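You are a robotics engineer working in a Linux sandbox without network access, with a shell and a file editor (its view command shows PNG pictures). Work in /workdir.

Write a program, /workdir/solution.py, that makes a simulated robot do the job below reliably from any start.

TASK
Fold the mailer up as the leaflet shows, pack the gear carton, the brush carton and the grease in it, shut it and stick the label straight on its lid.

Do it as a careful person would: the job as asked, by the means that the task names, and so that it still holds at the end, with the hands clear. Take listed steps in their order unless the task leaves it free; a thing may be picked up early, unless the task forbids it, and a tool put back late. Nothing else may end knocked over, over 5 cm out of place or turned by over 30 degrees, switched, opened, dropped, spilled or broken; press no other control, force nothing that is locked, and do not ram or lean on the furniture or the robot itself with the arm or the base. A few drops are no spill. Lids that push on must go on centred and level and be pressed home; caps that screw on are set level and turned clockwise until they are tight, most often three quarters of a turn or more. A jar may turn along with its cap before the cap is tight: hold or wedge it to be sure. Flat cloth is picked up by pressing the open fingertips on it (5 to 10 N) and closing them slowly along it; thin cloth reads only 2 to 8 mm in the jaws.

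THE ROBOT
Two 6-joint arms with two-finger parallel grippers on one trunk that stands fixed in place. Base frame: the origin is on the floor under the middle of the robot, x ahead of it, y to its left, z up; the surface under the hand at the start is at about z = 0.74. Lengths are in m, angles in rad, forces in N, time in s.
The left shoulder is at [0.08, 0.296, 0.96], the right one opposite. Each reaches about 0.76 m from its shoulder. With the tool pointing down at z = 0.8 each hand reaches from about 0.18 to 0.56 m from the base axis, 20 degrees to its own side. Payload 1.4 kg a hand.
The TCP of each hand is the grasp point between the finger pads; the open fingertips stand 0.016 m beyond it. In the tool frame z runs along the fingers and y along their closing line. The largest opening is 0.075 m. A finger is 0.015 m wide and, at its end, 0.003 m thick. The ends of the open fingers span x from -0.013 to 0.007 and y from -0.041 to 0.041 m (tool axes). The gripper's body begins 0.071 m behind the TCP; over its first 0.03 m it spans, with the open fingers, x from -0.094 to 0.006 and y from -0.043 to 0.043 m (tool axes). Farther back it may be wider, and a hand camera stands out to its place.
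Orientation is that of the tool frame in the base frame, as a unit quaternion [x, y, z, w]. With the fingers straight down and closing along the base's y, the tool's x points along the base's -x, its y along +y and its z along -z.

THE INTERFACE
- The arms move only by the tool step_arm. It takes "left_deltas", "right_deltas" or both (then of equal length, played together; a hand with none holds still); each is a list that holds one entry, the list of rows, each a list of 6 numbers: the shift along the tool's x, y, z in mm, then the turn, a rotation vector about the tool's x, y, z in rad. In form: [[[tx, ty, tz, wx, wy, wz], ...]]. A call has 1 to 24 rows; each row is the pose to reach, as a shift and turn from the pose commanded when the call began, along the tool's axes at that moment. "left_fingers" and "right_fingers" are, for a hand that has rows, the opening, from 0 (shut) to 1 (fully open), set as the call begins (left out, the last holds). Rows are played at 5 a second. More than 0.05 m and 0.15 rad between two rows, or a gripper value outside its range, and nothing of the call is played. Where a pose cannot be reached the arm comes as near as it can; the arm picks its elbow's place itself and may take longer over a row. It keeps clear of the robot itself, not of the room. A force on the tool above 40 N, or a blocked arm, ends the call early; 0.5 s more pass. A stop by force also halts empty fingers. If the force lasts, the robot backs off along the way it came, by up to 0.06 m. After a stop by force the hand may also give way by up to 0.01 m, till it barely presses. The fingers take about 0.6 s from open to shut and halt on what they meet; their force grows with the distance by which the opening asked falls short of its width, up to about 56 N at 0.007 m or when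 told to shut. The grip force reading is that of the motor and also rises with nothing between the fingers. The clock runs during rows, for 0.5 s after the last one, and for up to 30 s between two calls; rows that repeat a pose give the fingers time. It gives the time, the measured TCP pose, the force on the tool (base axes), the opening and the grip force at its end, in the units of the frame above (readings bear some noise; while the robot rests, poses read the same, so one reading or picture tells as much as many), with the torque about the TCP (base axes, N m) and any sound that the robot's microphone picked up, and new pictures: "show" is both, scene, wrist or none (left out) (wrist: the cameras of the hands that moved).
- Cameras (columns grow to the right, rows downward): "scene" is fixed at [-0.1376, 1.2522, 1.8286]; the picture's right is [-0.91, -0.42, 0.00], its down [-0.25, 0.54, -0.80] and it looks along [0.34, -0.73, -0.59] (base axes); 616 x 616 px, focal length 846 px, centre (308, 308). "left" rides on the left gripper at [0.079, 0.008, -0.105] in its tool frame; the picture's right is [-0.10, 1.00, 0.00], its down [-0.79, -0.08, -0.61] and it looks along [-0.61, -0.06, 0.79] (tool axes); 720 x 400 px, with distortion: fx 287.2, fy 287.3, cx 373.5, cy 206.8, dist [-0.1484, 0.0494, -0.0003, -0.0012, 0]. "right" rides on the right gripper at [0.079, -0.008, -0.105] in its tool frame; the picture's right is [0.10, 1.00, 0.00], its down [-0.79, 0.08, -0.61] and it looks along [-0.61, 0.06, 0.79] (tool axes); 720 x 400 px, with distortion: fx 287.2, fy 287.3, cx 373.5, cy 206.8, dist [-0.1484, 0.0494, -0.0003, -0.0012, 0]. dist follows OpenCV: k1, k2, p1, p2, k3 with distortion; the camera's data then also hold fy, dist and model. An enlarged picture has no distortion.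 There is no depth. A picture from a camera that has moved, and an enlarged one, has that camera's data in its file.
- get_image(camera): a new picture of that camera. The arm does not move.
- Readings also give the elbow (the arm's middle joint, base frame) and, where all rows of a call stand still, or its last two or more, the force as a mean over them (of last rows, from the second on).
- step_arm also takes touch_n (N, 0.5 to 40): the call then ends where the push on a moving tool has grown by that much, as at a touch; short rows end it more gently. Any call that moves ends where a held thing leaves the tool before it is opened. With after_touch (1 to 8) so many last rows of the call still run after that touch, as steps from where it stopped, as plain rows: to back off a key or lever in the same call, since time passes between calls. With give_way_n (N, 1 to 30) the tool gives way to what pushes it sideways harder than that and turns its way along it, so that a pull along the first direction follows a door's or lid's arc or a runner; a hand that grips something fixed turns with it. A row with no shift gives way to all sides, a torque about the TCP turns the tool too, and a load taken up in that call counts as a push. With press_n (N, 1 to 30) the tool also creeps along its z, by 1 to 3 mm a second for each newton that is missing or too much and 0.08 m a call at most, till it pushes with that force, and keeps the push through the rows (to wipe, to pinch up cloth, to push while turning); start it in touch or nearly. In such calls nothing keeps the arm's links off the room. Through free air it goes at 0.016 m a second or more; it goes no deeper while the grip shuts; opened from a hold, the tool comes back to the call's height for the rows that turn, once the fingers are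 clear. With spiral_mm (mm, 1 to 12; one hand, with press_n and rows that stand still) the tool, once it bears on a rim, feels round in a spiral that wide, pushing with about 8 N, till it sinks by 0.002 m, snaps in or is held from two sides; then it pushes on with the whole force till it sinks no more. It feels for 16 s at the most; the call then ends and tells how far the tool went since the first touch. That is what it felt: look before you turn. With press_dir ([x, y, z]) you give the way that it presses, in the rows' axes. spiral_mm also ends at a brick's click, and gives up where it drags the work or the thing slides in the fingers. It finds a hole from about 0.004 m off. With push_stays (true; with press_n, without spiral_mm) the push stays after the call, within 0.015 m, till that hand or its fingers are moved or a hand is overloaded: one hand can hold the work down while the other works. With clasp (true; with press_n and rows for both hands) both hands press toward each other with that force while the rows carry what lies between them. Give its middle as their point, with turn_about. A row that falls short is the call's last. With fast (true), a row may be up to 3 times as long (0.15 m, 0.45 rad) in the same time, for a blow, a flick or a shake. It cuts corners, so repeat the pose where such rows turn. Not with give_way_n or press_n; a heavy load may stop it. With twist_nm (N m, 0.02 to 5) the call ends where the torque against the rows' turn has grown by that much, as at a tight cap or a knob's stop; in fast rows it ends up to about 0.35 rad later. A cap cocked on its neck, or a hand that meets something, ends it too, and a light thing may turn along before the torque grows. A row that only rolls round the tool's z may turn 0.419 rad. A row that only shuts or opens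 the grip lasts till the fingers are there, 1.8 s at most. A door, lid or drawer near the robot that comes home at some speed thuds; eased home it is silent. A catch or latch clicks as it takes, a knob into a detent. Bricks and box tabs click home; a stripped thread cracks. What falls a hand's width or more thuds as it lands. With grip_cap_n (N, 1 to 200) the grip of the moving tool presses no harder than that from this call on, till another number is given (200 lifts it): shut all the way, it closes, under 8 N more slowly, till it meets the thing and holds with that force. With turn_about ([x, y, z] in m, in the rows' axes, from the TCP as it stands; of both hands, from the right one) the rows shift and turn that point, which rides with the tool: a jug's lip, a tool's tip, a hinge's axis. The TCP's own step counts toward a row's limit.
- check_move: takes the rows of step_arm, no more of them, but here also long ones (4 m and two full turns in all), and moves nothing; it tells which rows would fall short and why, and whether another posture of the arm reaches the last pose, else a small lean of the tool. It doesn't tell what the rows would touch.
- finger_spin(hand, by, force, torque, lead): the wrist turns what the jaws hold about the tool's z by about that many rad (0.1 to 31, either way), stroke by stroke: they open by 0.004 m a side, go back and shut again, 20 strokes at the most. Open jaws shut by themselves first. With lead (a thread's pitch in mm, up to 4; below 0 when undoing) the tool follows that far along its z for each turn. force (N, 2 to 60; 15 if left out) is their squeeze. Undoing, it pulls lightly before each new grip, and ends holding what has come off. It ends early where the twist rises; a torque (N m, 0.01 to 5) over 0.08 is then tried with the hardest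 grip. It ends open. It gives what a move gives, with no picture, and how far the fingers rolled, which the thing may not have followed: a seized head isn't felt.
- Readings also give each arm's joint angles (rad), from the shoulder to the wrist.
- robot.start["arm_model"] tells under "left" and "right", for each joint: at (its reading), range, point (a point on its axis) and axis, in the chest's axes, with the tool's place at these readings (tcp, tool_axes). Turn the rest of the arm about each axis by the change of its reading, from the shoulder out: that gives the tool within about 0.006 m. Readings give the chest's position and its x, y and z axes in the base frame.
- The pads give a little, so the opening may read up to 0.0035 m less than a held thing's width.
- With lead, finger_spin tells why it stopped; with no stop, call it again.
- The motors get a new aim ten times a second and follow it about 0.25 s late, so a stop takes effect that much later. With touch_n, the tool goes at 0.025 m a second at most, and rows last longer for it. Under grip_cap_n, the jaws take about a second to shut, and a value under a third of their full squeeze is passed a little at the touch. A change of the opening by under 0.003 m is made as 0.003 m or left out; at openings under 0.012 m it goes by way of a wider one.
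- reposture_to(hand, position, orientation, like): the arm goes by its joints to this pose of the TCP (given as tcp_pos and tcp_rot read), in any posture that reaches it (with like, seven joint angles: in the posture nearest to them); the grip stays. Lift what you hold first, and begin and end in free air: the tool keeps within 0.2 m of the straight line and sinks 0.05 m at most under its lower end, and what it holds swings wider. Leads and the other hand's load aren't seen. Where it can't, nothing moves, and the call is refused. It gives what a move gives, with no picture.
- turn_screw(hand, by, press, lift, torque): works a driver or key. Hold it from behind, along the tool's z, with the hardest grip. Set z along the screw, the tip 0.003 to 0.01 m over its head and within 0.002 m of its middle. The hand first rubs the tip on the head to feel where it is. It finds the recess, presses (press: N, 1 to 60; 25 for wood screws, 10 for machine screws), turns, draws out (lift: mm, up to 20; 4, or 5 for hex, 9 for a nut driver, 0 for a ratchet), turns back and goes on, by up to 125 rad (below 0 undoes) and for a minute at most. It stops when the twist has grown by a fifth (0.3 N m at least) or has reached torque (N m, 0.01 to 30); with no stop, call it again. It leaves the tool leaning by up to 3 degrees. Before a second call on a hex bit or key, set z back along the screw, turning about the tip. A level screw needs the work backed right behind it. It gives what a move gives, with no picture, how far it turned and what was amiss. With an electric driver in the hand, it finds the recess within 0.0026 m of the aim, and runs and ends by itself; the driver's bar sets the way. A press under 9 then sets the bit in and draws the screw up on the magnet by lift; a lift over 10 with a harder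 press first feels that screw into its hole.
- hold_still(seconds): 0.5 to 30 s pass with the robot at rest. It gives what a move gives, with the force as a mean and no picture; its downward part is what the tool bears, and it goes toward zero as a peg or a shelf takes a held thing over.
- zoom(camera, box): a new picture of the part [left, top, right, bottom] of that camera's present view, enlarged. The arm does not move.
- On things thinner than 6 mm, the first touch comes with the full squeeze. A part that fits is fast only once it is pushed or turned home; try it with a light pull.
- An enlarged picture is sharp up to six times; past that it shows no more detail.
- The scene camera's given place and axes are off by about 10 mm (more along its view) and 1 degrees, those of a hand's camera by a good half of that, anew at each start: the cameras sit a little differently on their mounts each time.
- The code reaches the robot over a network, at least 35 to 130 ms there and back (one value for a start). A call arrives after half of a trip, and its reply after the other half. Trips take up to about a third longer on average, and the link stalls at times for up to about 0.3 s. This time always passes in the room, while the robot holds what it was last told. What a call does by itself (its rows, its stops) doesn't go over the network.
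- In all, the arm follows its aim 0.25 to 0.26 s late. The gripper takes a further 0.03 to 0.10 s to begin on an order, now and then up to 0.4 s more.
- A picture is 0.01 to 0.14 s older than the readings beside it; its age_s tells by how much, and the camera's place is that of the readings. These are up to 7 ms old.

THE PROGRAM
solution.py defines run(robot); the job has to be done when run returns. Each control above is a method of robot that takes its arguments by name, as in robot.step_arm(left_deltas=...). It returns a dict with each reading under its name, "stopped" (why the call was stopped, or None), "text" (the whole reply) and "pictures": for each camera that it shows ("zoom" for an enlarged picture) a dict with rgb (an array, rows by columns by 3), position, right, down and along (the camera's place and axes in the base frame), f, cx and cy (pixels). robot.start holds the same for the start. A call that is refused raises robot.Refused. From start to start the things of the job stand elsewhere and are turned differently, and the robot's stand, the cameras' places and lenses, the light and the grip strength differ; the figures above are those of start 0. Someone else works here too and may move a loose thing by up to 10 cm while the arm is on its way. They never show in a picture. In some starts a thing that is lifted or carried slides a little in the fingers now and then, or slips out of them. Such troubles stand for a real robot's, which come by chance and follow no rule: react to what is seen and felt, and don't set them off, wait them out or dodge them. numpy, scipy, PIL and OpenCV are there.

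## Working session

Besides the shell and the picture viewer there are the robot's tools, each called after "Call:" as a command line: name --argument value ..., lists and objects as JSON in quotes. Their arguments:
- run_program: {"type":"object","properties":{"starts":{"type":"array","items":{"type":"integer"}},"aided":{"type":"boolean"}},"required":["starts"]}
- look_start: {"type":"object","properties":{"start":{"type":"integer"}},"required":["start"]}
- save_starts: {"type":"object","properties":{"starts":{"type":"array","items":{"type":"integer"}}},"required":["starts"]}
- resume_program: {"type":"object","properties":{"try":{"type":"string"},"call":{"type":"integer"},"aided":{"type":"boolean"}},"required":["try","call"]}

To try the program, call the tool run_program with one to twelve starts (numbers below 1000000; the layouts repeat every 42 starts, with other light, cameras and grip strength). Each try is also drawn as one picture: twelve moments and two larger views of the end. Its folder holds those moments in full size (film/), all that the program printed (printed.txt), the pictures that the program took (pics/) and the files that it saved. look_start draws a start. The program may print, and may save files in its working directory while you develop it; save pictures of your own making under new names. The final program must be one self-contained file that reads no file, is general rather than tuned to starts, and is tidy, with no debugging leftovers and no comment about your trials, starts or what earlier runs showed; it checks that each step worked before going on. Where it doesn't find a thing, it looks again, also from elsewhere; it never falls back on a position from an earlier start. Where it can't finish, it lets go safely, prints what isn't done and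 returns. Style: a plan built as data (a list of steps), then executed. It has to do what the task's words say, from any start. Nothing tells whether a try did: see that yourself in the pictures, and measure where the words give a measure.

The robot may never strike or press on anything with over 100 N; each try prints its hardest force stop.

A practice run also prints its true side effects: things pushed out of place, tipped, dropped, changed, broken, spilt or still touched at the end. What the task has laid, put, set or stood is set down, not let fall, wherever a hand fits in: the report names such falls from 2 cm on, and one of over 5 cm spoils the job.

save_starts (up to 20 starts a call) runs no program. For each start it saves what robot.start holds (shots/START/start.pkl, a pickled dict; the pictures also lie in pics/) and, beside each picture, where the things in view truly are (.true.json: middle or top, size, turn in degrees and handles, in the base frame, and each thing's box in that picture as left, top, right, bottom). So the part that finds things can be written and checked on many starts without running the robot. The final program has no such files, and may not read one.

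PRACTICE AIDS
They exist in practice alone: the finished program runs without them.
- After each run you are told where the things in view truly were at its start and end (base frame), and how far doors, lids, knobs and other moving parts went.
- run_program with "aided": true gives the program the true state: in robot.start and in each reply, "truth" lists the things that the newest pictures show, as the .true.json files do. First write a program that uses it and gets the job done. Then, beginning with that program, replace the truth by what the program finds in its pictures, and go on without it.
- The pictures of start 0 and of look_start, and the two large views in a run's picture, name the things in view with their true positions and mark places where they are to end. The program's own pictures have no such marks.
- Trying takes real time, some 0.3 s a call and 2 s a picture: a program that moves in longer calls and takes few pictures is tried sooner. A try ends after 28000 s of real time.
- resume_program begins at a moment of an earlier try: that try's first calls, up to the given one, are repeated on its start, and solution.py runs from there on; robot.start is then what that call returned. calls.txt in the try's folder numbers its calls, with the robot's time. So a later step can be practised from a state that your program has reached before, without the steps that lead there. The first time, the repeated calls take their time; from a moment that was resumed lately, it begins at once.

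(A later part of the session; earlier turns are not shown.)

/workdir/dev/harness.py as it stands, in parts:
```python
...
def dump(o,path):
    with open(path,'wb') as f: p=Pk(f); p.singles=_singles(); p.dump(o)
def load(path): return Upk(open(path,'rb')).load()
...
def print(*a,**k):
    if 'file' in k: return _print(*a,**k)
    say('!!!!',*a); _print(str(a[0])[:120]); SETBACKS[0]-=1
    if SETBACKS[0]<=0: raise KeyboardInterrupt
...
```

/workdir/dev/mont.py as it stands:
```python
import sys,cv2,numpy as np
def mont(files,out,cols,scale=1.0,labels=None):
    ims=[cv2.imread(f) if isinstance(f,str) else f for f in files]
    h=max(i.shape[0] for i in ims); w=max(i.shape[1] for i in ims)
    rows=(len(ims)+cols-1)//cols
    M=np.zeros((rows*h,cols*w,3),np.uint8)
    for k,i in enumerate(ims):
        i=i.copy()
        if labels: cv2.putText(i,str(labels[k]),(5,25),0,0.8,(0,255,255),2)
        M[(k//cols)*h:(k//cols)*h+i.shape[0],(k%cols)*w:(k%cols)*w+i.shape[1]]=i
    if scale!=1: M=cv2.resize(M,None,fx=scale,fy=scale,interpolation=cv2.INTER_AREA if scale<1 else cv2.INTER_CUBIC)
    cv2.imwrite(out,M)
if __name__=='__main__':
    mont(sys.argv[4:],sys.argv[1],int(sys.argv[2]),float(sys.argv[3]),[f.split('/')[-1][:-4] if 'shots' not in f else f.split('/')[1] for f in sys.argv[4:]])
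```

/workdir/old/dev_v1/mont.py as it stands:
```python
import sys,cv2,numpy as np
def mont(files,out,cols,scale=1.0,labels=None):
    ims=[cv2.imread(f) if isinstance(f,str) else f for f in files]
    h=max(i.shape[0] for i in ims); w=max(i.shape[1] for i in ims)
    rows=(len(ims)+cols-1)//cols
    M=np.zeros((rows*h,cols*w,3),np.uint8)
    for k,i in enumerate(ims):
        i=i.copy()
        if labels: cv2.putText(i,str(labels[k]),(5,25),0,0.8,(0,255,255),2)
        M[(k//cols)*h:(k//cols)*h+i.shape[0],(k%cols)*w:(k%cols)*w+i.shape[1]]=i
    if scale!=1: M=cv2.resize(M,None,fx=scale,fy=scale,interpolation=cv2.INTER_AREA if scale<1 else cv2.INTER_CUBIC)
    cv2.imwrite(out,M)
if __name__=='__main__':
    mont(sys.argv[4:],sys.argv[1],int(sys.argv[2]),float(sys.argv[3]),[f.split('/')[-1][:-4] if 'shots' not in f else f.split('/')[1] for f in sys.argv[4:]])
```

View /tmp/a.png

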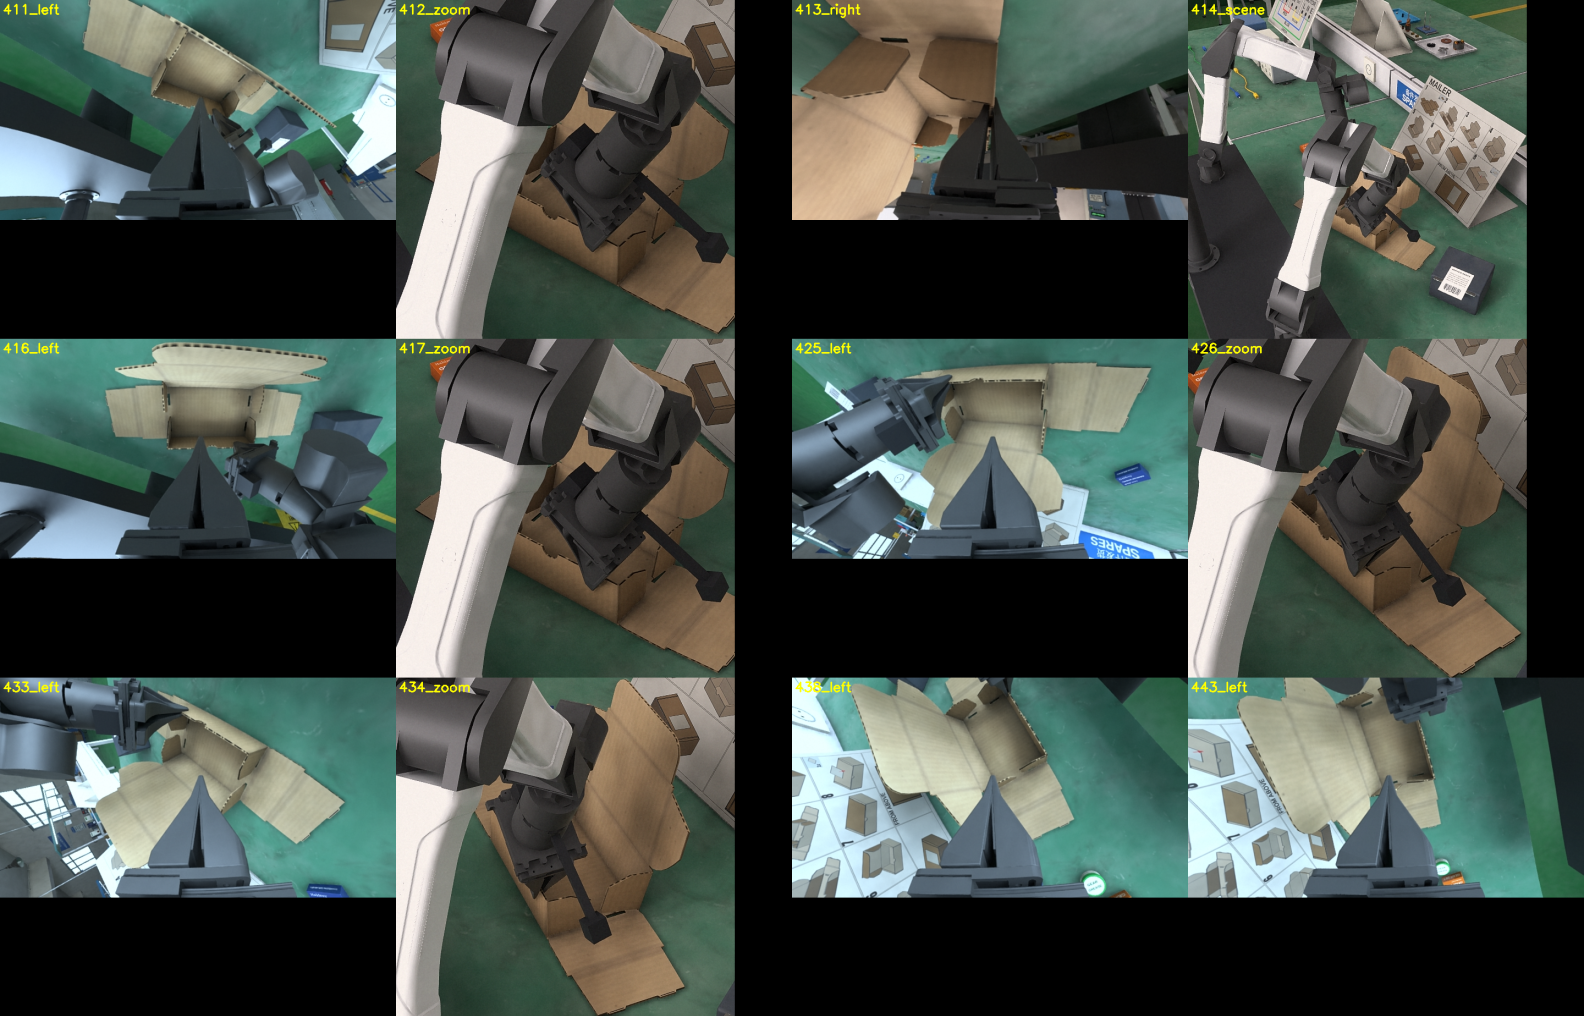

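```bash
cd /workdir; cat > /tmp/cast.py <<'E'
import glob,cv2,numpy as np,pickle
seen={}
for d in sorted(glob.glob('/workdir/runs/0[789]*_start*')):
    s=int(d.split('start')[1])
    if len(glob.glob(d+'/pics/*.png'))>60 and glob.glob(d+'/pics/000_left.png'): seen[s]=d
rows=[]
for s,d in sorted(seen.items()):
    for cam in('left','right','scene'):
        fs=sorted(glob.glob(f'{d}/pics/0[0-8]?_{cam}.png'))
        cards=[];bench=[];fing=[]
        for f in fs[:9]:
            rgb=cv2.GaussianBlur(cv2.imread(f)[...,::-1].astype(np.float32),(0,0),1); r,g,b=np.moveaxis(rgb,-1,0)
            c=(r>0.93*g)&(r<1.7*g)&(g>1.08*b)&(r>1.15*b)&(r>70); c=cv2.erode(c.astype(np.uint8),np.ones((9,9)))>0
            cards.append(rgb[c][::7]); m=(g>1.15*r)&(g>0.95*b)&(b>1.05*r); bench.append(rgb[m][::7])
            if cam!='scene': fing.append(np.median(rgb[365:398,290:440].reshape(-1,3),0))
        c=np.median(np.vstack(cards),0); b=np.median(np.vstack(bench),0)
        f0=fing[0] if fing else np.ones(3); f=np.median(fing,0) if fing else np.ones(3)
        rows.append((s,cam,c,b,f0,f))
pickle.dump(rows,open('/tmp/cast.pkl','wb'))
for s,cam,c,b,f0,f in sorted(rows,key=lambda r:r[2][0]/r[2][1])[:14]+sorted(rows,key=lambda r:r[2][0]/r[2][1])[-8:]:
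    print(s,cam,'card',c.round(),(c/c[1]).round(2)[::2],'bench',(b/b[1]).round(2)[::2],'f0',f0.round(),(f0/f0[1]).round(2)[::2],'f',(f/f[1]).round(2)[::2])
print(len(rows))
for cams in(('left','right'),('scene',)):
    R=[r for r in rows if r[1] in cams]; L=lambda k:np.log(np.array([r[k]/r[k][1] for r in R]))[:,::2]
    print(cams,'card',np.exp(L(2).mean(0)),L(2).std(0),'bench',np.exp(L(3).mean(0)),L(3).std(0),'card-f0',(L(2)-L(4)).std(0),'card-f',(L(2)-L(5)).std(0),'card-bench',(L(2)-L(3)).std(0),'f',np.exp(L(4).mean(0)),L(4).std(0))
E
time python3 /tmp/cast.py; cat src/n_survey.py; sed -n 60,120p src/k_things.py; sed -n 75,160p src/c_view.py
```

```text
139 left card [150. 150. 128.] [1.   0.85] bench [0.57 0.93] f0 [105. 125. 142.] [0.84 1.13] f [0.83 1.14]
133 scene card [175. 163. 132.] [1.07 0.81] bench [0.61 0.88] f0 [1. 1. 1.] [1. 1.] f [1. 1.]
3 scene card [150. 137. 115.] [1.09 0.83] bench [0.61 0.91] f0 [1. 1. 1.] [1. 1.] f [1. 1.]
75 scene card [146. 129. 105.] [1.13 0.82] bench [0.64 0.89] f0 [1. 1. 1.] [1. 1.] f [1. 1.]
121 right card [168. 148. 127.] [1.13 0.86] bench [0.67 0.93] f0 [ 88.  92. 103.] [0.96 1.13] f [0.96 1.12]
26 right card [194. 171. 137.] [1.14 0.8 ] bench [0.64 0.85] f0 [91. 93. 97.] [0.97 1.05] f [0.97 1.02]
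121 scene card [189. 166. 140.] [1.14 0.84] bench [0.66 0.9 ] f0 [1. 1. 1.] [1. 1.] f [1. 1.]
9 left card [167. 147. 123.] [1.14 0.84] bench [0.63 0.87] f0 [72. 75. 84.] [0.96 1.12] f [0.95 1.05]
96 left card [167. 146. 109.] [1.14 0.75] bench [0.65 0.79] f0 [67. 69. 68.] [0.98 0.99] f [0.98 0.99]
9 scene card [174. 152. 126.] [1.14 0.82] bench [0.66 0.89] f0 [1. 1. 1.] [1. 1.] f [1. 1.]
70 scene card [170. 148. 119.] [1.15 0.8 ] bench [0.64 0.86] f0 [1. 1. 1.] [1. 1.] f [1. 1.]
14 left card [168. 146. 116.] [1.15 0.79] bench [0.65 0.86] f0 [73. 75. 79.] [0.98 1.06] f [0.97 1.05]
109 scene card [159. 138. 103.] [1.15 0.75] bench [0.66 0.81] f0 [1. 1. 1.] [1. 1.] f [1. 1.]
109 left card [201. 174. 136.] [1.15 0.78] bench [0.7  0.85] f0 [140. 143. 145.] [0.98 1.01] f [0.98 1.  ]
58 scene card [193. 152. 110.] [1.27 0.72] bench [0.7  0.75] f0 [1. 1. 1.] [1. 1.] f [1. 1.]
142 right card [172. 136. 100.] [1.27 0.74] bench [0.74 0.81] f0 [77. 71. 69.] [1.09 0.98] f [1.09 0.98]
120 left card [153. 120.  87.] [1.27 0.73] bench [0.71 0.77] f0 [80. 74. 71.] [1.09 0.96] f [1.09 0.95]
56 right card [157. 123.  90.] [1.28 0.73] bench [0.72 0.79] f0 [104.  95.  91.] [1.09 0.96] f [1.08 0.95]
127 left card [196. 151. 108.] [1.29 0.72] bench [0.69 0.73] f0 [89. 79. 72.] [1.13 0.91] f [1.1  0.89]
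52 right card [184. 141. 106.] [1.3  0.75] bench [0.74 0.81] f0 [85. 76. 75.] [1.12 0.99] f [1.13 0.99]
30 left card [188. 142. 102.] [1.33 0.72] bench [0.68 0.73] f0 [96. 81. 75.] [1.18 0.92] f [1.12 0.89]
130 right card [201. 150. 107.] [1.35 0.72] bench [0.82 0.97] f0 [82. 67. 61.] [1.21 0.91] f [1.21 0.89]
201
('left', 'right') card [1.2126237  0.76747733] [0.0339742  0.03825487] bench [0.7007759 0.8265891] [0.04476998 0.0467292 ] card-f0 [0.01354967 0.0182932 ] card-f [0.01980908 0.0219221 ] card-bench [0.02997242 0.02868747] f [1.0430413 1.007149 ] [0.04239867 0.04878222]
('scene',) card [1.2060877 0.770973 ] [0.03174452 0.03742068] bench [0.6931306 0.8302552] [0.03835167 0.0408705 ] card-f0 [0.03174452 0.03742067] card-f [0.03174452 0.03742067] card-bench [0.02130872 0.02516038] f [1. 1.] [0. 0.]


# ---------------------------------------------------------------- getting to know the bench and the arms

def sight_blank(job, view, camera):
    """If a picture shows the flat blank, add it to the survey; returns how far from its known place it seemed."""
    survey = job.survey
    found = lock_on_blank(view, view.frame, survey.blank() if survey.places else None)
    if not found:
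        return None
    seen = view.frame @ inverse(found[0])
    if not survey.places:
        survey.new_place(seen)
    off = apart(seen, survey.blank())
    if camera == "scene" and off > 0.005 and any(sighting[0] == "scene" for sighting in survey.sightings):
        survey.new_place(seen)
    elif camera != "scene" and off > 0.02 and len(survey.sightings) > 3:
        sight_blank(job, job.look("scene"), "scene")
    survey.add(camera, *found)
    survey.solve()
    job.room.box = survey.blank()
    return off


def find_blank(job):
    """Find the flat blank in the first pictures, park the hands and look again."""
    views = {camera: View(picture) for camera, picture in job.rig.robot.start["pictures"].items()}
    for camera in ("scene",) + HANDS:
        sight_blank(job, views[camera], camera)
    job.pilot.ceiling = BENCH + 0.06
    for name in HANDS:
        job.park(name)
    job.rig.wait(0.5)
    sight_blank(job, job.look("scene"), "scene")
    for name in HANDS * 2:
        if job.room.box is None:
            sight_blank(job, job.look_at(name, [0.4, 0, BENCH] + _disc(400, 0), 0.3, 0.42), name)
    if job.room.box is None:
        raise Failed("the mailer is nowhere to be seen")
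    sight_blank(job, job.zoom(job.card_points()), "scene")


def note_limits(job, views):
    edge, leaflet = bench_limits(views)
    job.room.edge = edge or TRUNK[0].frame[0, 3] + TRUNK[0].half[0] + 0.02
    job.room.leaflet = leaflet or Thing(job.room.box @ flat_pose(0, 0, -heading(job.room.box)) @ pose([0.38, 0, 0]), (0.15, 0.7, 0.3))


def calibrate(job, name, pictures=12):
    """Look at the blank from the postures that tell most about an arm's errors; returns the pictures."""
    arm, random, count = job.rig.arms[name], job.pilot.random, 2500
    places = random.uniform([0.24, -0.08, 0.83], [0.52, 0.26, 0.90], (count, 3)) * [1, arm.side, 1]
    radials = np.degrees(np.arctan2(*(places[:, :2] - arm.linkage.foot).T[::-1]))
    stances = random.uniform([-100, 0, -140], [100, 50, 140], (count, 3)) + radials[:, None] * [1, 0, 1]
    tips = np.array([pose(place, tool_axes(*stance)) for place, stance in zip(places, stances)])
    tips = tips[in_wrist_view(tips @ arm.camera, apply(job.room.box, RIM_POINTS[::4])).mean(1) > 0.5]
    tips, postures = job.pilot.usable(name, tips, 0.025, 120)
    slopes = [arm.camera_model(q)[1] / np.array([6e-4] * 3 + [1.5e-3] * 3)[:, None] for q in postures]
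    first, views, used = HANDS.index(name) * len(ERROR_MEAN), [], np.zeros(len(tips), bool)
    while len(views) < pictures and used.sum() < min(len(tips), 2 * pictures):
        covariance = job.survey.covariance[first:, first:][:len(ERROR_MEAN), :len(ERROR_MEAN)]
        gains = np.array([np.linalg.slogdet(np.eye(6) + slope @ covariance @ slope.T)[1] for slope in slopes])
        k = (gains - 0.3 * job.pilot.effort(name, postures) - 99 * used).argmax()
        used[k] = True
        with suppress(Failed):
            job.fly(name, tips[k], 0.0, rest=2)
            view = job.look(name)
            if sight_blank(job, view, name) is not None:
                view.frame = job.camera_pose(name)
                views.append(view)
    job.park(name)
    return views


def get_ready(job):
    """Measure the bench, the arms' errors and the places of all things."""
    find_blank(job)
    note_limits(job, [job.look("scene")])
    views = [view for name in HANDS for view in calibrate(job, name)[-5:]]
    job.rig.wait(0.5)
    views.append(job.look("scene"))
    sight_blank(job, views[-1], "scene")
    note_limits(job, views)
    missing = [name for name in KINDS if not any(job.notice(name, view) for view in reversed(views))]
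    for name in sorted(missing, key=lambda name: name != "label"):
        job.find(name)
    job.pilot.ceiling = BENCH
def spot(view, kind, low, high, ground=BENCH):
    """The pose of the best match of a thing between two corners of the bench, or None."""
    eye, best = view.frame[:3, 3], (None, 1.0)
    low, high = np.array(low) - 0.05, np.array(high) + 0.05
    cell = max(0.5 * MM, np.sqrt(np.prod(high - low)) / 800)
    rgb, seen = top_view(view, view.frame, ground + kind.size[2], low, ((high - low) / cell).astype(int)[::-1], cell)
    tint, area = kind.tint(rgb), np.prod(np.ptp(kind.shape[:, :2], axis=0)) / cell ** 2
    for level in kind.levels:
        mask = ((tint > level) & seen).astype(np.uint8)
        cv2.drawContours(mask, cv2.findContours(mask, cv2.RETR_EXTERNAL, cv2.CHAIN_APPROX_SIMPLE)[0], -1, 1, -1)
        core = cv2.distanceTransform(mask, cv2.DIST_L2, cv2.DIST_MASK_PRECISE) > PARING / cell
        for contour in cv2.findContours(core.astype(np.uint8), cv2.RETR_EXTERNAL, cv2.CHAIN_APPROX_SIMPLE)[0]:
            hull = cv2.convexHull(contour)
            if not (0.45 * area < cv2.contourArea(hull) < min(3 * area, 1.25 * cv2.contourArea(contour))):
                continue
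            place, misfit = match_outline(low + hull[:, 0] * cell, eye, kind.shape, ground)
            if kind.ring is not None:
                ring = view.colours(view.project(apply(place, kind.ring))[None])
                misfit += np.percentile(vivid_green(ring), 80) < 0.26
            if misfit < min(best[1], 0.9 * MM + 0.5 * np.linalg.norm(eye - place[:3, 3]) / view.f[0]):
                best = place, misfit
    return best[0]


def bench_limits(views):
    """The x of the bench's front edge, and the leaflet that stands at its back; None for what doesn't show."""
    cell, origin, shape = 0.003, np.array([0.08, -0.6]), (400, 280)
    bench, paper, trim = np.zeros((3,) + shape, bool)
    for view in views:
        rgb, seen = top_view(view, view.frame, BENCH, origin, shape, cell)
        green = is_bench(rgb) & (vivid_green(rgb) < 0.27) & (rgb[..., 0] < 0.85 * rgb[..., 1]) & seen
        pale = (rgb.min(-1) > 0.72 * rgb.max(-1)) & (rgb.max(-1) > 100) & seen & ~green
        bench |= cv2.morphologyEx(green.astype(np.uint8), cv2.MORPH_OPEN, np.ones((5, 5), np.uint8)) > 0
        paper |= pale & ~np.roll(pale, 1, 1) & np.roll(pale, -2, 1) & np.roll(green, 3, 1) & np.roll(green, 6, 1)
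        ridge = rgb[..., 0] - np.maximum(np.roll(rgb[..., 0], 2, 1), np.roll(rgb[..., 0], -2, 1) + 8) > 10
        trim |= ridge & ~is_card(rgb) & np.roll(seen, 3, 1) & np.roll(green, -3, 1) & np.roll(green, -6, 1)
    votes = (trim | np.roll(trim, -1, 1)).sum(0)[:120]
    edge = origin[0] + (votes.argmax() + 1) * cell if votes.max() > 35 else None
    points = origin + cell * np.argwhere(paper)[:, ::-1]
    points = points[(points[:, 0] > 0.5) & (np.abs(points[:, 1]) < 0.35)]
    lines = []
    for yaw in np.arange(-20, 20.1, 0.5) * DEG:
        steps = (points @ [np.cos(yaw), np.sin(yaw)] / cell).astype(int)
        votes = np.convolve(np.bincount(steps, minlength=320), [0.7, 1, 0.7], "same")
        lines += [(count, (step + 0.5) * cell, yaw) for step, count in enumerate(votes) if count > 35]
    if not lines:
        return edge, None
    nearest = min(distance for count, distance, _ in lines if count > 0.55 * max(lines)[0])
    _, distance, yaw = max(line for line in lines if line[1] < nearest + 0.02)
    foot = flat_pose(0, 0, yaw, BENCH) @ pose([distance, 0, 0])
    across = np.arange(-0.5, 0.5, cell)
    cells = ((apply(foot, np.c_[0 * across + 0.012, across, 0 * across])[:, :2] - origin) / cell).astype(int)
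    free = across[bench[cells[:, 1].clip(0, shape[0] - 1), cells[:, 0].clip(0, shape[1] - 1)]]
    local = apply(inverse(foot), np.c_[points, np.zeros(len(points))])
    middle = np.median(local[np.abs(local[:, 0]) < 0.005, 1])
    first, last = free[free < middle - 0.05].max(initial=-0.35), free[free > middle + 0.05].min(initial=0.35)
    return edge, Thing(foot @ pose([0.075, (first + last) / 2, 0]), (0.15, last - first + 0.02, 0.3))
    fits[:, 6:-6] = card[:, 2:-10] & (bench[:, 10:-2] | bench[:, 12:] | bench[:, 8:-4])
    score = drop * fits * (1 - 0.5 * np.abs(steps) / (reach + 3))
    best = score.argmax(1).clip(1, len(steps) - 2)
    k = np.arange(len(at))
    before, peak, after = drop[k, best - 1], drop[k, best], drop[k, best + 1]
    good = (score[k, best] > 5) & (peak >= before) & (peak >= after)
    offset = steps[best] + 0.25 * (before - after) / np.minimum(before - 2 * peak + after, -1e-3)
    return RIM_POINTS[seen][good], normal[good], (at + offset[:, None] * normal)[good]


def fit_camera(view, frame, reaches=(8, 4, 2, 2)):
    """The camera's pose in the box frame from the flat blank's rim: pose, covariance, quality."""
    for reach in reaches:
        points, normal, found = find_rim(view, frame, reach)
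        if len(points) < 30:
            return frame, None, 0.0
        for _ in range(4):
            def misfit(six):
                return np.nan_to_num(((view.project(points, frame @ nudge(six)) - found) * normal).sum(1))
            r = misfit(np.zeros(6))
            jacobian = np.stack([(misfit(e * 1e-5) - r) / 1e-5 for e in np.eye(6)], 1)
            weighted = jacobian.T / (1 + (r / max(reach / 4, 0.4)) ** 2) / 0.4 ** 2
            damping = np.diag([1e4] * 3 + [1e3] * 3) * reach ** 2
            frame = frame @ nudge(-np.linalg.solve(weighted @ jacobian + damping, weighted @ r))
    return frame, np.linalg.inv(weighted @ jacobian + np.eye(6)), float((np.abs(r) < 0.6).sum())


def top_view(view, frame, z, origin, shape, cell):
    """The picture laid on the level plane at height z; rows run along y, columns along x."""
    rows, columns = np.indices(shape)
    points = np.stack([origin[0] + columns * cell, origin[1] + rows * cell, np.full(shape, z)], -1)
    at = view.project(points, frame)
    return view.colours(at), view.holds(at)


def search_blank(view, frame, keep=3):
    """Likely poses of the flat blank on the bench, best first."""
    cell, half = 0.008, 42
    origin = np.array([-0.25, -0.75])
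    rgb, seen = top_view(view, frame, BENCH, origin, (190, 160), cell)
    card, bench = (is_card(rgb) & seen).astype(np.float32), (is_bench(rgb) & seen).astype(np.float32)
    found = []
    for yaw in np.radians(np.arange(0, 360, 5)):
        shape = np.zeros((2 * half + 1,) * 2, np.uint8)
        for *_, outline in PANELS.values():
            corners = np.array(outline) * MM @ turn(UP * yaw)[:2, :2].T / cell + half
            cv2.fillPoly(shape, [np.round(corners * 16).astype(np.int32)], 1, shift=4)
        ring = cv2.dilate(shape, np.ones((7, 7), np.uint8)) - shape
        score = cv2.matchTemplate(card - bench, shape - ring.astype(np.float32), cv2.TM_CCORR)
        _, top, _, (column, row) = cv2.minMaxLoc(score)
        found.append((top, yaw, origin + (np.array([column, row]) + half) * cell))
    chosen = []
    for top, yaw, place in sorted(found, key=lambda f: -f[0]):
        if top > 300 and all(abs(wrap(yaw - heading(other))) > 0.15 for other in chosen):
            chosen.append(flat_pose(*place, yaw, BENCH + CARD / 2))
    return chosen[:keep]


def lock_on_blank(view, frame, blank=None):
    """Camera pose in the box frame, from a guess of the blank's pose or else by search; None if it isn't seen."""
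    best = (None, None, 0.0)
    if blank is not None:
        best = fit_camera(view, inverse(blank) @ frame, (12, 8, 4, 2, 2))
    if not rim_agrees(view, *best):
        for guess in search_blank(view, frame):
            fit = fit_camera(view, inverse(guess) @ frame, (20, 15, 12, 8, 4, 2, 2))
            best = max(best, fit, key=lambda f: f[2])
    return best[:2] if rim_agrees(view, *best) else None


def rim_agrees(view, frame, covariance, quality):
    """Whether a fit explains nearly all of the rim that is in the open."""
    if covariance is None or quality < 70:
        return False
    inner = view.project(RIM_POINTS - 0.004 * RIM_NORMALS, frame)
    outer = view.project(RIM_POINTS + 0.004 * RIM_NORMALS, frame)
    seen = view.holds(inner) & view.holds(outer)
    inner, outer = view.colours(inner[None])[0], view.colours(outer[None])[0]
    return quality > 0.6 * (seen & (is_card(inner) | is_bench(inner)) & (is_card(outer) | is_bench(outer))).sum()
real	0m36.210s
user	0m33.218s
sys	0m1.770s
```

```bash
cd /workdir/runs/093_start126/pics; python3 /workdir/dev/mont.py /tmp/a.png 4 0.55 105_left.png 115_left.png 120_scene.png 122_left.png 124_left.png 126_left.png 129_left.png 131_left.png 133_left.png 142_left.png 158_left.png 163_scene.png 165_left.png 167_left.png 169_left.png 585_left.png; cat /workdir/src/hh_grasp.py
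```

```text
# ---------------------------------------------------------------- gripping the items and the label

PACKER, LABELLER, PACK_PITCH = "left", "right", 20
Grasp = namedtuple("Grasp", "hand tip width skew")
Pinch = namedtuple("Pinch", "cast slope skew")


def item_grasps(hand, size, packing):
    """Grasps in an item's frame. To go into the box, a carton is gripped by its ends.
    The jaws may come at its sides askew: it turns square to them as they shut."""
    facings = range(0, 360, 30) if size[0] == size[1] else (90, 270) if packing else (0, 90, 180, 270)
    leans = [(PACK_PITCH, 0)] if packing else [(-20, 0), (5, 0), (20, 0), (35, 0), (45, 0), (45, 10), (45, -10)]
    return [Grasp(hand, pose(UP * (5 + pitch / 15 + abs(roll) / 5) * MM, hand_axes(facing - 90, pitch, -roll)),
                  size[int(facing % 180 != 90)], flat_pose(0, 0, skew * DEG))
            for facing in facings for pitch, roll in leans
            for skew in ((0,) if size[0] == size[1] or facing % 180 else (0, -25, 25))]


def grasp_margins(room, name, grasp, places, boxes, angles):
    """The margins of a grasp for each of these places of the item and each of these poses of the mailer."""
    margins = np.ones((len(places), len(boxes)))
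    others = [item.block for other, item in room.items.items() if other != name]
    card = [block for block in card_blocks(angles) if block.top > 0.008]
    for rise in (0, 70):
        q, leeway = room.postures(grasp.hand, raised(places @ grasp.tip, rise))
        margins = np.minimum(margins, leeway[:, None])
        alive = margins.max(1) > 0
        if alive.any():
            balls = room.arms[grasp.hand].linkage.balls(q[alive], hand_balls(opening_for(grasp.width)))
            local = np.repeat(balls[:, None, 4:], len(boxes), 1)
            local[..., :3] = (local[..., :3] - boxes[:, None, :3, 3]) @ boxes[:, :3, :3]
            to_card = least_gaps(card, local.reshape(-1, *local.shape[2:])).reshape(-1, len(boxes))
            to_room = np.minimum(room.gaps(balls), 2 * least_gaps(others, balls))
            margins[alive] = np.minimum(np.minimum(margins[alive], to_card), to_room[:, None])
    return margins


def packing_margins(room, name, places, boxes, angles):
    return np.max([grasp_margins(room, name, grasp, places, boxes, angles)
                   for grasp in item_grasps(PACKER, room.items[name].size, True)], 0)


def picking_margin(room, name, grasp):
    return grasp_margins(room, name, grasp, (room.items[name].frame @ grasp.skew)[None], room.box[None], room.angles)[0, 0]


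def side_place(room, name, box, angles, sweeps):
    """A grasp, and a place to take an item to that is clear of the sweeps (rehearsals with poses of the mailer)
    and from which it can be packed with the mailer at this pose and these angles."""
    item = room.items[name]
    grid = np.mgrid[room.edge + 0.06:0.66:0.025, -0.05:0.6:0.025, 0:np.pi:np.pi / 8].reshape(3, -1).T
    places = pose(-UP * CARD / 2) @ flat_poses(grid[grid[:, 0] > 0.23])
    margins = packing_margins(room, name, places, box[None], angles)[:, 0]
    for other, thing in room.items.items():
        if other != name:
            margins = np.minimum(margins, np.linalg.norm(places[:, :2, 3] - thing.frame[:2, 3], axis=1) - 0.085)
    places, margins = places[margins > 0], margins[margins > 0]
    for rehearsal, boxes in sweeps:
        for local in np.linalg.inv(places) @ boxes[:, None]:
            margins = np.minimum(margins, rehearsal.footprint_margins(Thing(np.eye(4), item.size), local))
    places, margins, best = places[margins > 0], margins[margins > 0], (np.inf, None, None)
    distances = np.linalg.norm(places[:, :2, 3] - item.frame[:2, 3], axis=1)
    for grasp in [grasp for hand in HANDS for grasp in item_grasps(hand, item.size, False)]:
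        picking = picking_margin(room, name, grasp)
        if picking > 0 and len(places):
            putting = grasp_margins(room, name, grasp, places, room.box[None], room.angles)[:, 0]
            oddness = abs(heading(grasp.skew)) + 3 * abs(grasp.tip[2, 1]) + max(0.0, grasp.tip[2, 0])
            costs = penalty(picking) + penalty(np.minimum(margins, putting)) + 0.3 * distances + oddness
            best = min(best, (costs.min(), grasp, places[costs.argmin()]), key=lambda way: way[0])
    if best[1] is None:
        raise Failed(f"the {name} can't be gripped where it lies")
    return best[1:]


def label_pinch_for(room):
    """The flattest and straightest pinch with which the hand gets at the label."""
    bare = copy(room)
    bare.feeder = None

    def cost(pinch):
        margin = Rehearsal(pinch.cast.moves(take_label_moves(pinch.slope, pinch.skew))).margins(bare, room.label[None])[0]
        return 4 * penalty(margin) + ((pinch.slope - 40) / 20) ** 2 + (pinch.skew / 40) ** 2 + 0.05 * (pinch.cast.side < 0)

    return min((Pinch(Cast(LABELLER, side), slope, skew) for side in (1, -1) for slope in (40, 50, 60, 70)
                for skew in range(-30, 31, 15)), key=cost)
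```

View /tmp/a.png

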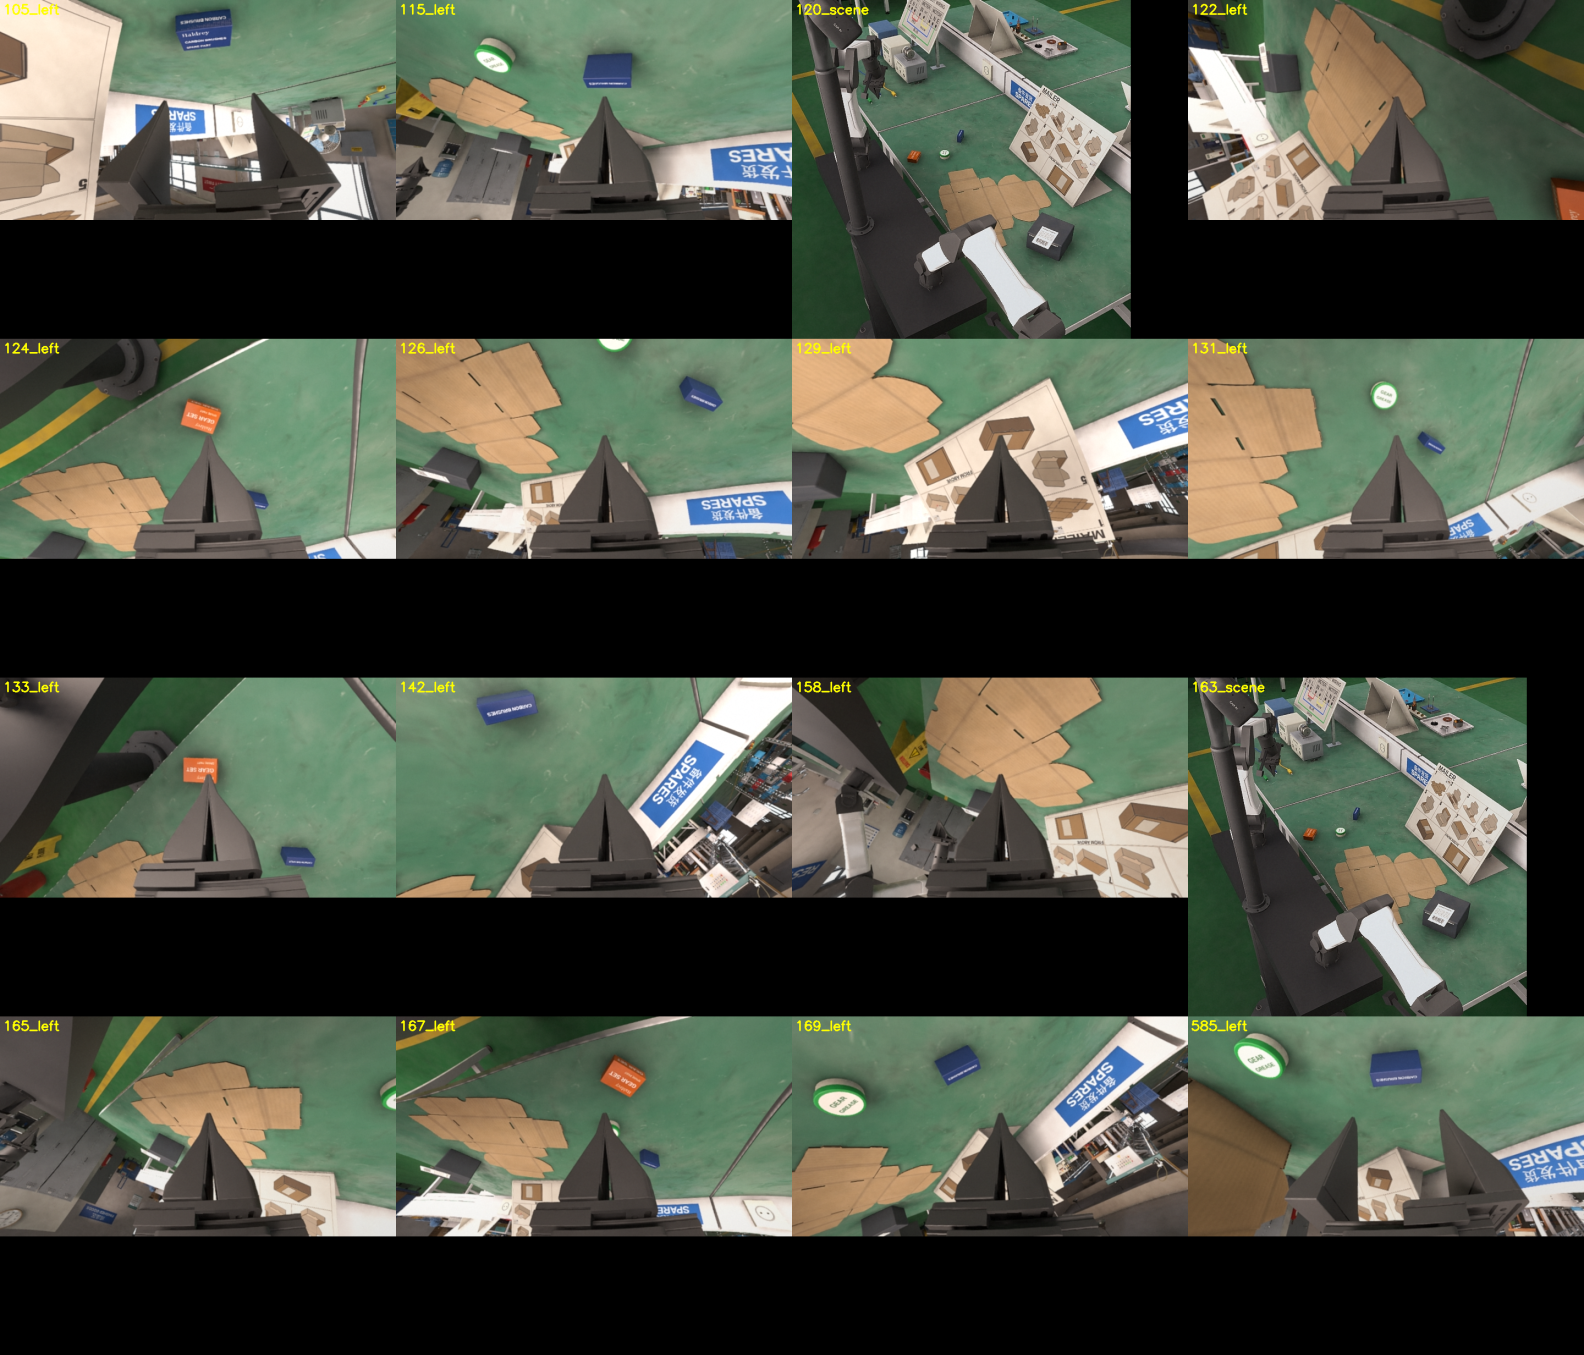

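```bash
cd /workdir; grep -l 'nowhere to be seen' runs/*/log.txt runs/*/printed.txt | xargs grep -H 'nowhere' | sort -u | cut -c1-150 | head -20; grep -h 'located' runs/*/log.txt | awk '{print $NF}' | sort | uniq -c;  grep -H 'located' runs/*/log.txt | grep -v ' 0$' | head -20; cat > /tmp/cast2.py <<'E'
import glob,cv2,numpy as np,pickle
rows=pickle.load(open('/tmp/cast.pkl','rb'))
seen={}
for d in sorted(glob.glob('/workdir/runs/0[789]*_start*')):
    s=int(d.split('start')[1])
    if len(glob.glob(d+'/pics/*.png'))>60 and glob.glob(d+'/pics/000_left.png'): seen[s]=d
def grey(rgb,spreads,lo):
    rgb=cv2.resize(rgb.astype(np.float32),None,fx=0.25,fy=0.25,interpolation=cv2.INTER_AREA).reshape(-1,3)
    rgb=rgb[(rgb.min(1)>lo)&(rgb.max(1)<245)]
    t=np.log(rgb/rgb[:,1:2]); c=np.zeros(3)
    for sp in spreads: c=np.median(t[np.abs(t-c).max(1)<sp],0)
    return c
ims={(s,cam):cv2.imread(f'{seen[s]}/pics/000_{cam}.png')[...,::-1] for s,cam,*_ in rows}
for spreads,lo in(((0.25,0.15,0.1,0.1),25),((0.2,0.12,0.08,0.08),25),((0.2,0.12,0.08,0.08),50),((0.2,0.15,0.1,0.06,0.06),35)):
  for cams in(('left','right'),('scene',)):
    R=[r for r in rows if r[1] in cams]; C=np.log(np.array([r[2]/r[2][1] for r in R])); G=np.array([grey(ims[r[0],r[1]],spreads,lo) for r in R])
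    D=(C-G)[:,::2]; k=np.abs(D-D.mean(0)).max(1).argsort()[::-1][:3]
    print(spreads,lo,cams,'grey',np.exp(G.mean(0)).round(3),'card/grey',np.exp(D.mean(0)).round(3),D.std(0).round(3),[(R[i][0],R[i][1],np.exp(D[i]).round(2).tolist()) for i in k])
E
python3 /tmp/cast2.py
```

```text
runs/070_start1/log.txt:!!!! Setback at 'pack the three items': the gear carton is nowhere to be seen
runs/070_start1/printed.txt:Setback at 'pack the three items': the gear carton is nowhere to be seen
runs/077_start20/log.txt:!!!! Stopped because the gear carton is nowhere to be seen. Not done: the whole job.
runs/077_start20/printed.txt:Stopped because the gear carton is nowhere to be seen. Not done: the whole job.
runs/077_start21/log.txt:!!!! Setback at 'stick the label on': the label is nowhere to be seen
runs/077_start21/log.txt:!!!! Stopped because the label is nowhere to be seen. Not done: stick the label on.
runs/077_start21/printed.txt:Setback at 'stick the label on': the label is nowhere to be seen
runs/077_start21/printed.txt:Stopped because the label is nowhere to be seen. Not done: stick the label on.
runs/077_start29/log.txt:!!!! Setback at 'stick the label on': the label is nowhere to be seen
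runs/077_start29/printed.txt:Setback at 'stick the label on': the label is nowhere to be seen
runs/077_start34/log.txt:!!!! Setback at 'stick the label on': the label is nowhere to be seen
runs/077_start34/log.txt:!!!! Stopped because the label is nowhere to be seen. Not done: stick the label on.
runs/077_start34/printed.txt:Setback at 'stick the label on': the label is nowhere to be seen
runs/077_start34/printed.txt:Stopped because the label is nowhere to be seen. Not done: stick the label on.
runs/091_start96/log.txt:!!!! Setback at 'pack the three items': the grease is nowhere to be seen
runs/091_start96/log.txt:!!!! Stopped because the grease is nowhere to be seen. Not done: pack the three items, turn in the lid's right wing, turn in 
runs/091_start96/printed.txt:Setback at 'pack the three items': the grease is nowhere to be seen
runs/091_start96/printed.txt:Stopped because the grease is nowhere to be seen. Not done: pack the three items, turn in the lid's right wing, turn in 
runs/093_start126/printed.txt:Setback at 'lift the front wall': the brush carton is nowhere to be seen
    178 0
(0.25, 0.15, 0.1, 0.1) 25 ('left', 'right') grey [1.037 1.    1.001] card/grey [1.17  0.767] [0.01  0.012] [(130, 'right', [1.1200000047683716, 0.7900000214576721]), (139, 'left', [1.2100000381469727, 0.7599999904632568]), (133, 'left', [1.159999966621399, 0.7900000214576721])]
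(0.25, 0.15, 0.1, 0.1) 25 ('scene',) grey [1.03 1.   1.  ] card/grey [1.171 0.771] [0.016 0.025] [(20, 'scene', [1.1799999475479126, 0.6700000166893005]), (9, 'scene', [1.1699999570846558, 0.8100000023841858]), (4, 'scene', [1.149999976158142, 0.800000011920929])]
(0.2, 0.12, 0.08, 0.08) 25 ('left', 'right') grey [1.038 1.    1.002] card/grey [1.169 0.766] [0.01  0.012] [(130, 'right', [1.1200000047683716, 0.7900000214576721]), (139, 'left', [1.2100000381469727, 0.75]), (133, 'left', [1.159999966621399, 0.7900000214576721])]
(0.2, 0.12, 0.08, 0.08) 25 ('scene',) grey [1.03 1.   1.  ] card/grey [1.171 0.771] [0.016 0.026] [(20, 'scene', [1.1699999570846558, 0.6700000166893005]), (9, 'scene', [1.159999966621399, 0.8100000023841858]), (4, 'scene', [1.149999976158142, 0.800000011920929])]
(0.2, 0.12, 0.08, 0.08) 50 ('left', 'right') grey [1.038 1.    1.003] card/grey [1.168 0.765] [0.01  0.011] [(130, 'right', [1.1200000047683716, 0.7900000214576721]), (133, 'left', [1.159999966621399, 0.7900000214576721]), (30, 'left', [1.1299999952316284, 0.7799999713897705])]
(0.2, 0.12, 0.08, 0.08) 50 ('scene',) grey [1.031 1.    0.998] card/grey [1.169 0.773] [0.015 0.026] [(20, 'scene', [1.1699999570846558, 0.6700000166893005]), (9, 'scene', [1.159999966621399, 0.8100000023841858]), (4, 'scene', [1.1399999856948853, 0.8100000023841858])]
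(0.2, 0.15, 0.1, 0.06, 0.06) 35 ('left', 'right') grey [1.039 1.    1.003] card/grey [1.167 0.765] [0.01  0.012] [(130, 'right', [1.1200000047683716, 0.7900000214576721]), (73, 'left', [1.1799999475479126, 0.7400000095367432]), (133, 'left', [1.159999966621399, 0.7900000214576721])]
(0.2, 0.15, 0.1, 0.06, 0.06) 35 ('scene',) grey [1.031 1.    1.   ] card/grey [1.17  0.771] [0.015 0.027] [(20, 'scene', [1.1799999475479126, 0.6600000262260437]), (9, 'scene', [1.159999966621399, 0.8100000023841858]), (4, 'scene', [1.149999976158142, 0.800000011920929])]
```

```bash
cd /workdir; sed -i 's/def grey(rgb,spreads,lo):/def grey(rgb,spreads,lo):\n    lo,hi=lo/; s/(rgb.max(1)<245)/(rgb.max(1)<hi)/; s/^for spreads,lo in.*/for spreads,lo in[((0.22,0.14,0.09,0.09),x) for x in((25,90),(25,120),(25,150),(40,150),(15,70))]:/' /tmp/cast2.py; python3 /tmp/cast2.py | cut -c1-250; grep -n -B12 -A30 'grease is nowhere' runs/091_start96/log.txt | head -70 | cut -c1-150; ls runs/091_start96 runs/091_start96/pics | tail -n 130 | grep -v json | tr '\n' ' '
```

```text
(0.22, 0.14, 0.09, 0.09) (25, 90) ('left', 'right') grey [1.034 1.    0.997] card/grey [1.173 0.77 ] [0.015 0.02 ] [(139, 'left', [1.2599999904632568, 0.7699999809265137]), (109, 'left', [1.2400000095367432, 0.8100000023841858]), (17, 'right', [1.200
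(0.22, 0.14, 0.09, 0.09) (25, 90) ('scene',) grey [1.028 1.    1.024] card/grey [1.173 0.753] [0.018 0.026] [(20, 'scene', [1.1799999475479126, 0.6499999761581421]), (92, 'scene', [1.2400000095367432, 0.7699999809265137]), (4, 'scene', [1.14999997615
(0.22, 0.14, 0.09, 0.09) (25, 120) ('left', 'right') grey [1.038 1.    1.005] card/grey [1.168 0.764] [0.013 0.014] [(139, 'left', [1.25, 0.7599999904632568]), (109, 'left', [1.2200000286102295, 0.8100000023841858]), (130, 'right', [1.120000004768371
(0.22, 0.14, 0.09, 0.09) (25, 120) ('scene',) grey [1.028 1.    1.022] card/grey [1.173 0.754] [0.018 0.025] [(20, 'scene', [1.1799999475479126, 0.6600000262260437]), (92, 'scene', [1.2200000286102295, 0.7699999809265137]), (4, 'scene', [1.1499999761
(0.22, 0.14, 0.09, 0.09) (25, 150) ('left', 'right') grey [1.039 1.    1.005] card/grey [1.167 0.763] [0.012 0.013] [(139, 'left', [1.2200000286102295, 0.75]), (130, 'right', [1.1200000047683716, 0.7900000214576721]), (133, 'left', [1.149999976158142
(0.22, 0.14, 0.09, 0.09) (25, 150) ('scene',) grey [1.028 1.    1.017] card/grey [1.173 0.758] [0.017 0.025] [(20, 'scene', [1.1799999475479126, 0.6600000262260437]), (4, 'scene', [1.159999966621399, 0.7900000214576721]), (32, 'scene', [1.22000002861
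(0.22, 0.14, 0.09, 0.09) (40, 150) ('left', 'right') grey [1.039 1.    1.006] card/grey [1.167 0.763] [0.011 0.013] [(130, 'right', [1.1200000047683716, 0.7900000214576721]), (139, 'left', [1.2100000381469727, 0.75]), (133, 'left', [1.149999976158142
(0.22, 0.14, 0.09, 0.09) (40, 150) ('scene',) grey [1.029 1.    1.021] card/grey [1.172 0.755] [0.017 0.025] [(20, 'scene', [1.1799999475479126, 0.6600000262260437]), (32, 'scene', [1.2200000286102295, 0.7599999904632568]), (4, 'scene', [1.1599999666
(0.22, 0.14, 0.09, 0.09) (15, 70) ('left', 'right') grey [1.023 1.    0.981] card/grey [1.185 0.782] [0.021 0.024] [(56, 'left', [1.2799999713897705, 0.7599999904632568]), (139, 'left', [1.2799999713897705, 0.7599999904632568]), (130, 'right', [1.129
(0.22, 0.14, 0.09, 0.09) (15, 70) ('scene',) grey [1.027 1.    1.023] card/grey [1.174 0.753] [0.02  0.029] [(20, 'scene', [1.1799999475479126, 0.6499999761581421]), (92, 'scene', [1.2599999904632568, 0.7699999809265137]), (121, 'scene', [1.210000038
343-   notice grease 523 False 
344-   notice grease 525 False 
345-   notice grease 527 False 
346-   notice grease 529 False 
347-   notice grease 531 False 
348-   notice grease 533 False 
349-   notice grease 535 False 
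350-   notice grease 537 False 
351-   notice grease 539 False 
352-   notice grease 541 False 
353-   notice grease 543 False 
354-   notice grease 545 False 
355:!!!! Setback at 'pack the three items': the grease is nowhere to be seen
356-  let go 545
357-   measure [547, 548] [395 -58 45] moved[0.2 0.7 0.2] 0.2s sc 169 ag 0.79 err[0.1 -0.4 0.2] 
358-   notice grease 550 False 
359-   notice grease 553 False 
360-   notice grease 558 False 
361-   notice grease 560 False 
362-   notice grease 562 False 
363-   notice grease 565 False 
364-   notice grease 567 False 
365-   notice grease 569 False 
366-   notice grease 571 False 
367-   notice grease 573 False 
368-   notice grease 575 False 
369-   notice grease 577 False 
370-   notice grease 579 False 
371-   notice grease 581 False 
372-   notice grease 583 False 
373-   notice grease 585 False 
374-   notice grease 587 False 
375-   notice grease 589 False 
376-   notice grease 591 False 
377:!!!! Setback at 'pack the three items': the grease is nowhere to be seen
378-  let go 591
379-   measure [593, 594] [396 -57 46] moved[-0.3 1.5 0.1] 0.2s sc 183 ag 0.82 err[-0.2 0.8 0.1] 
380-   notice grease 596 False 
381-   notice grease 598 False 
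382-   notice grease 602 False 
383-   notice grease 604 False 
384-   notice grease 606 False 
385-   notice grease 608 False 
386-   notice grease 610 False 
387-   notice grease 612 False 
388-   notice grease 614 False 
389-   notice grease 616 False 
390-   notice grease 618 False 
391-   notice grease 620 False 
392-   notice grease 622 False 
393-   notice grease 624 False 
394-   notice grease 626 False 
395-   notice grease 628 False 
396-   notice grease 630 False 
397-   notice grease 632 False 
398-   notice grease 634 False 
399:!!!! Setback at 'pack the three items': the grease is nowhere to be seen
400:!!!! Stopped because the grease is nowhere to be seen. Not done: pack the three items, turn in the lid's right wing, turn in the lid's left wing, 
401-  let go 634
402-## end call 636 t 1457 pics 192 cpu 265 real 2147
543_left.png 547_left.png 556_left.png 557_zoom.png 559_left.png 561_left.png 564_scene.png 566_left.png 568_left.png 570_left.png 572_left.png 575_left.png 577_left.png 579_right.png 581_right.png 583_left.png 585_right.png 587_right.png 589_right.png 591_left.png 593_right.png 596_left.png 598_left.png 600_left.png 601_zoom.png 603_left.png 606_left.png 611_scene.png 613_left.png 615_left.png 618_left.png 620_left.png 622_left.png 624_left.png 626_right.png 628_right.png 630_right.png 632_left.png 634_right.png 636_right.png 638_left.png 640_left.png 642_left.png 645_right.png 647_right.png 648_zoom.png 650_left.png 652_left.png 656_scene.png 658_left.png 660_left.png 662_left.png 664_left.png 666_left.png 668_left.png 670_left.png 672_right.png 674_right.png 676_right.png 678_left.png 680_left.png 682_right.png 684_right.png 686_left.png 688_right.png 
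```

```bash
cd /workdir/runs/091_start96/pics; python3 /workdir/dev/mont.py /tmp/a.png 3 0.74 547_left.png 559_left.png 561_left.png 564_scene.png 566_left.png 568_left.png 570_left.png 603_left.png 606_left.png; ls | grep -i true | head -3; cat 559_left.json; grep -n 'notice grease' ../log.txt | head -5; cd ..; ls *.pkl
```

```text
{"position": [0.2196, 0.2697, 0.8967], "right": [-0.4636, 0.6464, -0.606], "down": [0.2099, 0.7446, 0.6336], "along": [0.8609, 0.1665, -0.4809], "f": 287.2, "cx": 373.5, "cy": 206.8, "fy": 287.3, "dist": [-0.1484, 0.0494, -0.0003, -0.0012, 0], "model": "radial", "age_s": 0.105}3:   notice grease 66 [413 255 130] 
329:   notice grease 495 [413 256 130] [0.2 1.1 118.0]
336:   notice grease 507 False 
337:   notice grease 509 False 
338:   notice grease 512 False 
ck_119.pkl
ck_153.pkl
ck_182.pkl
ck_228.pkl
ck_269.pkl
ck_309.pkl
ck_373.pkl
ck_435.pkl
ck_66.pkl
records.pkl
```

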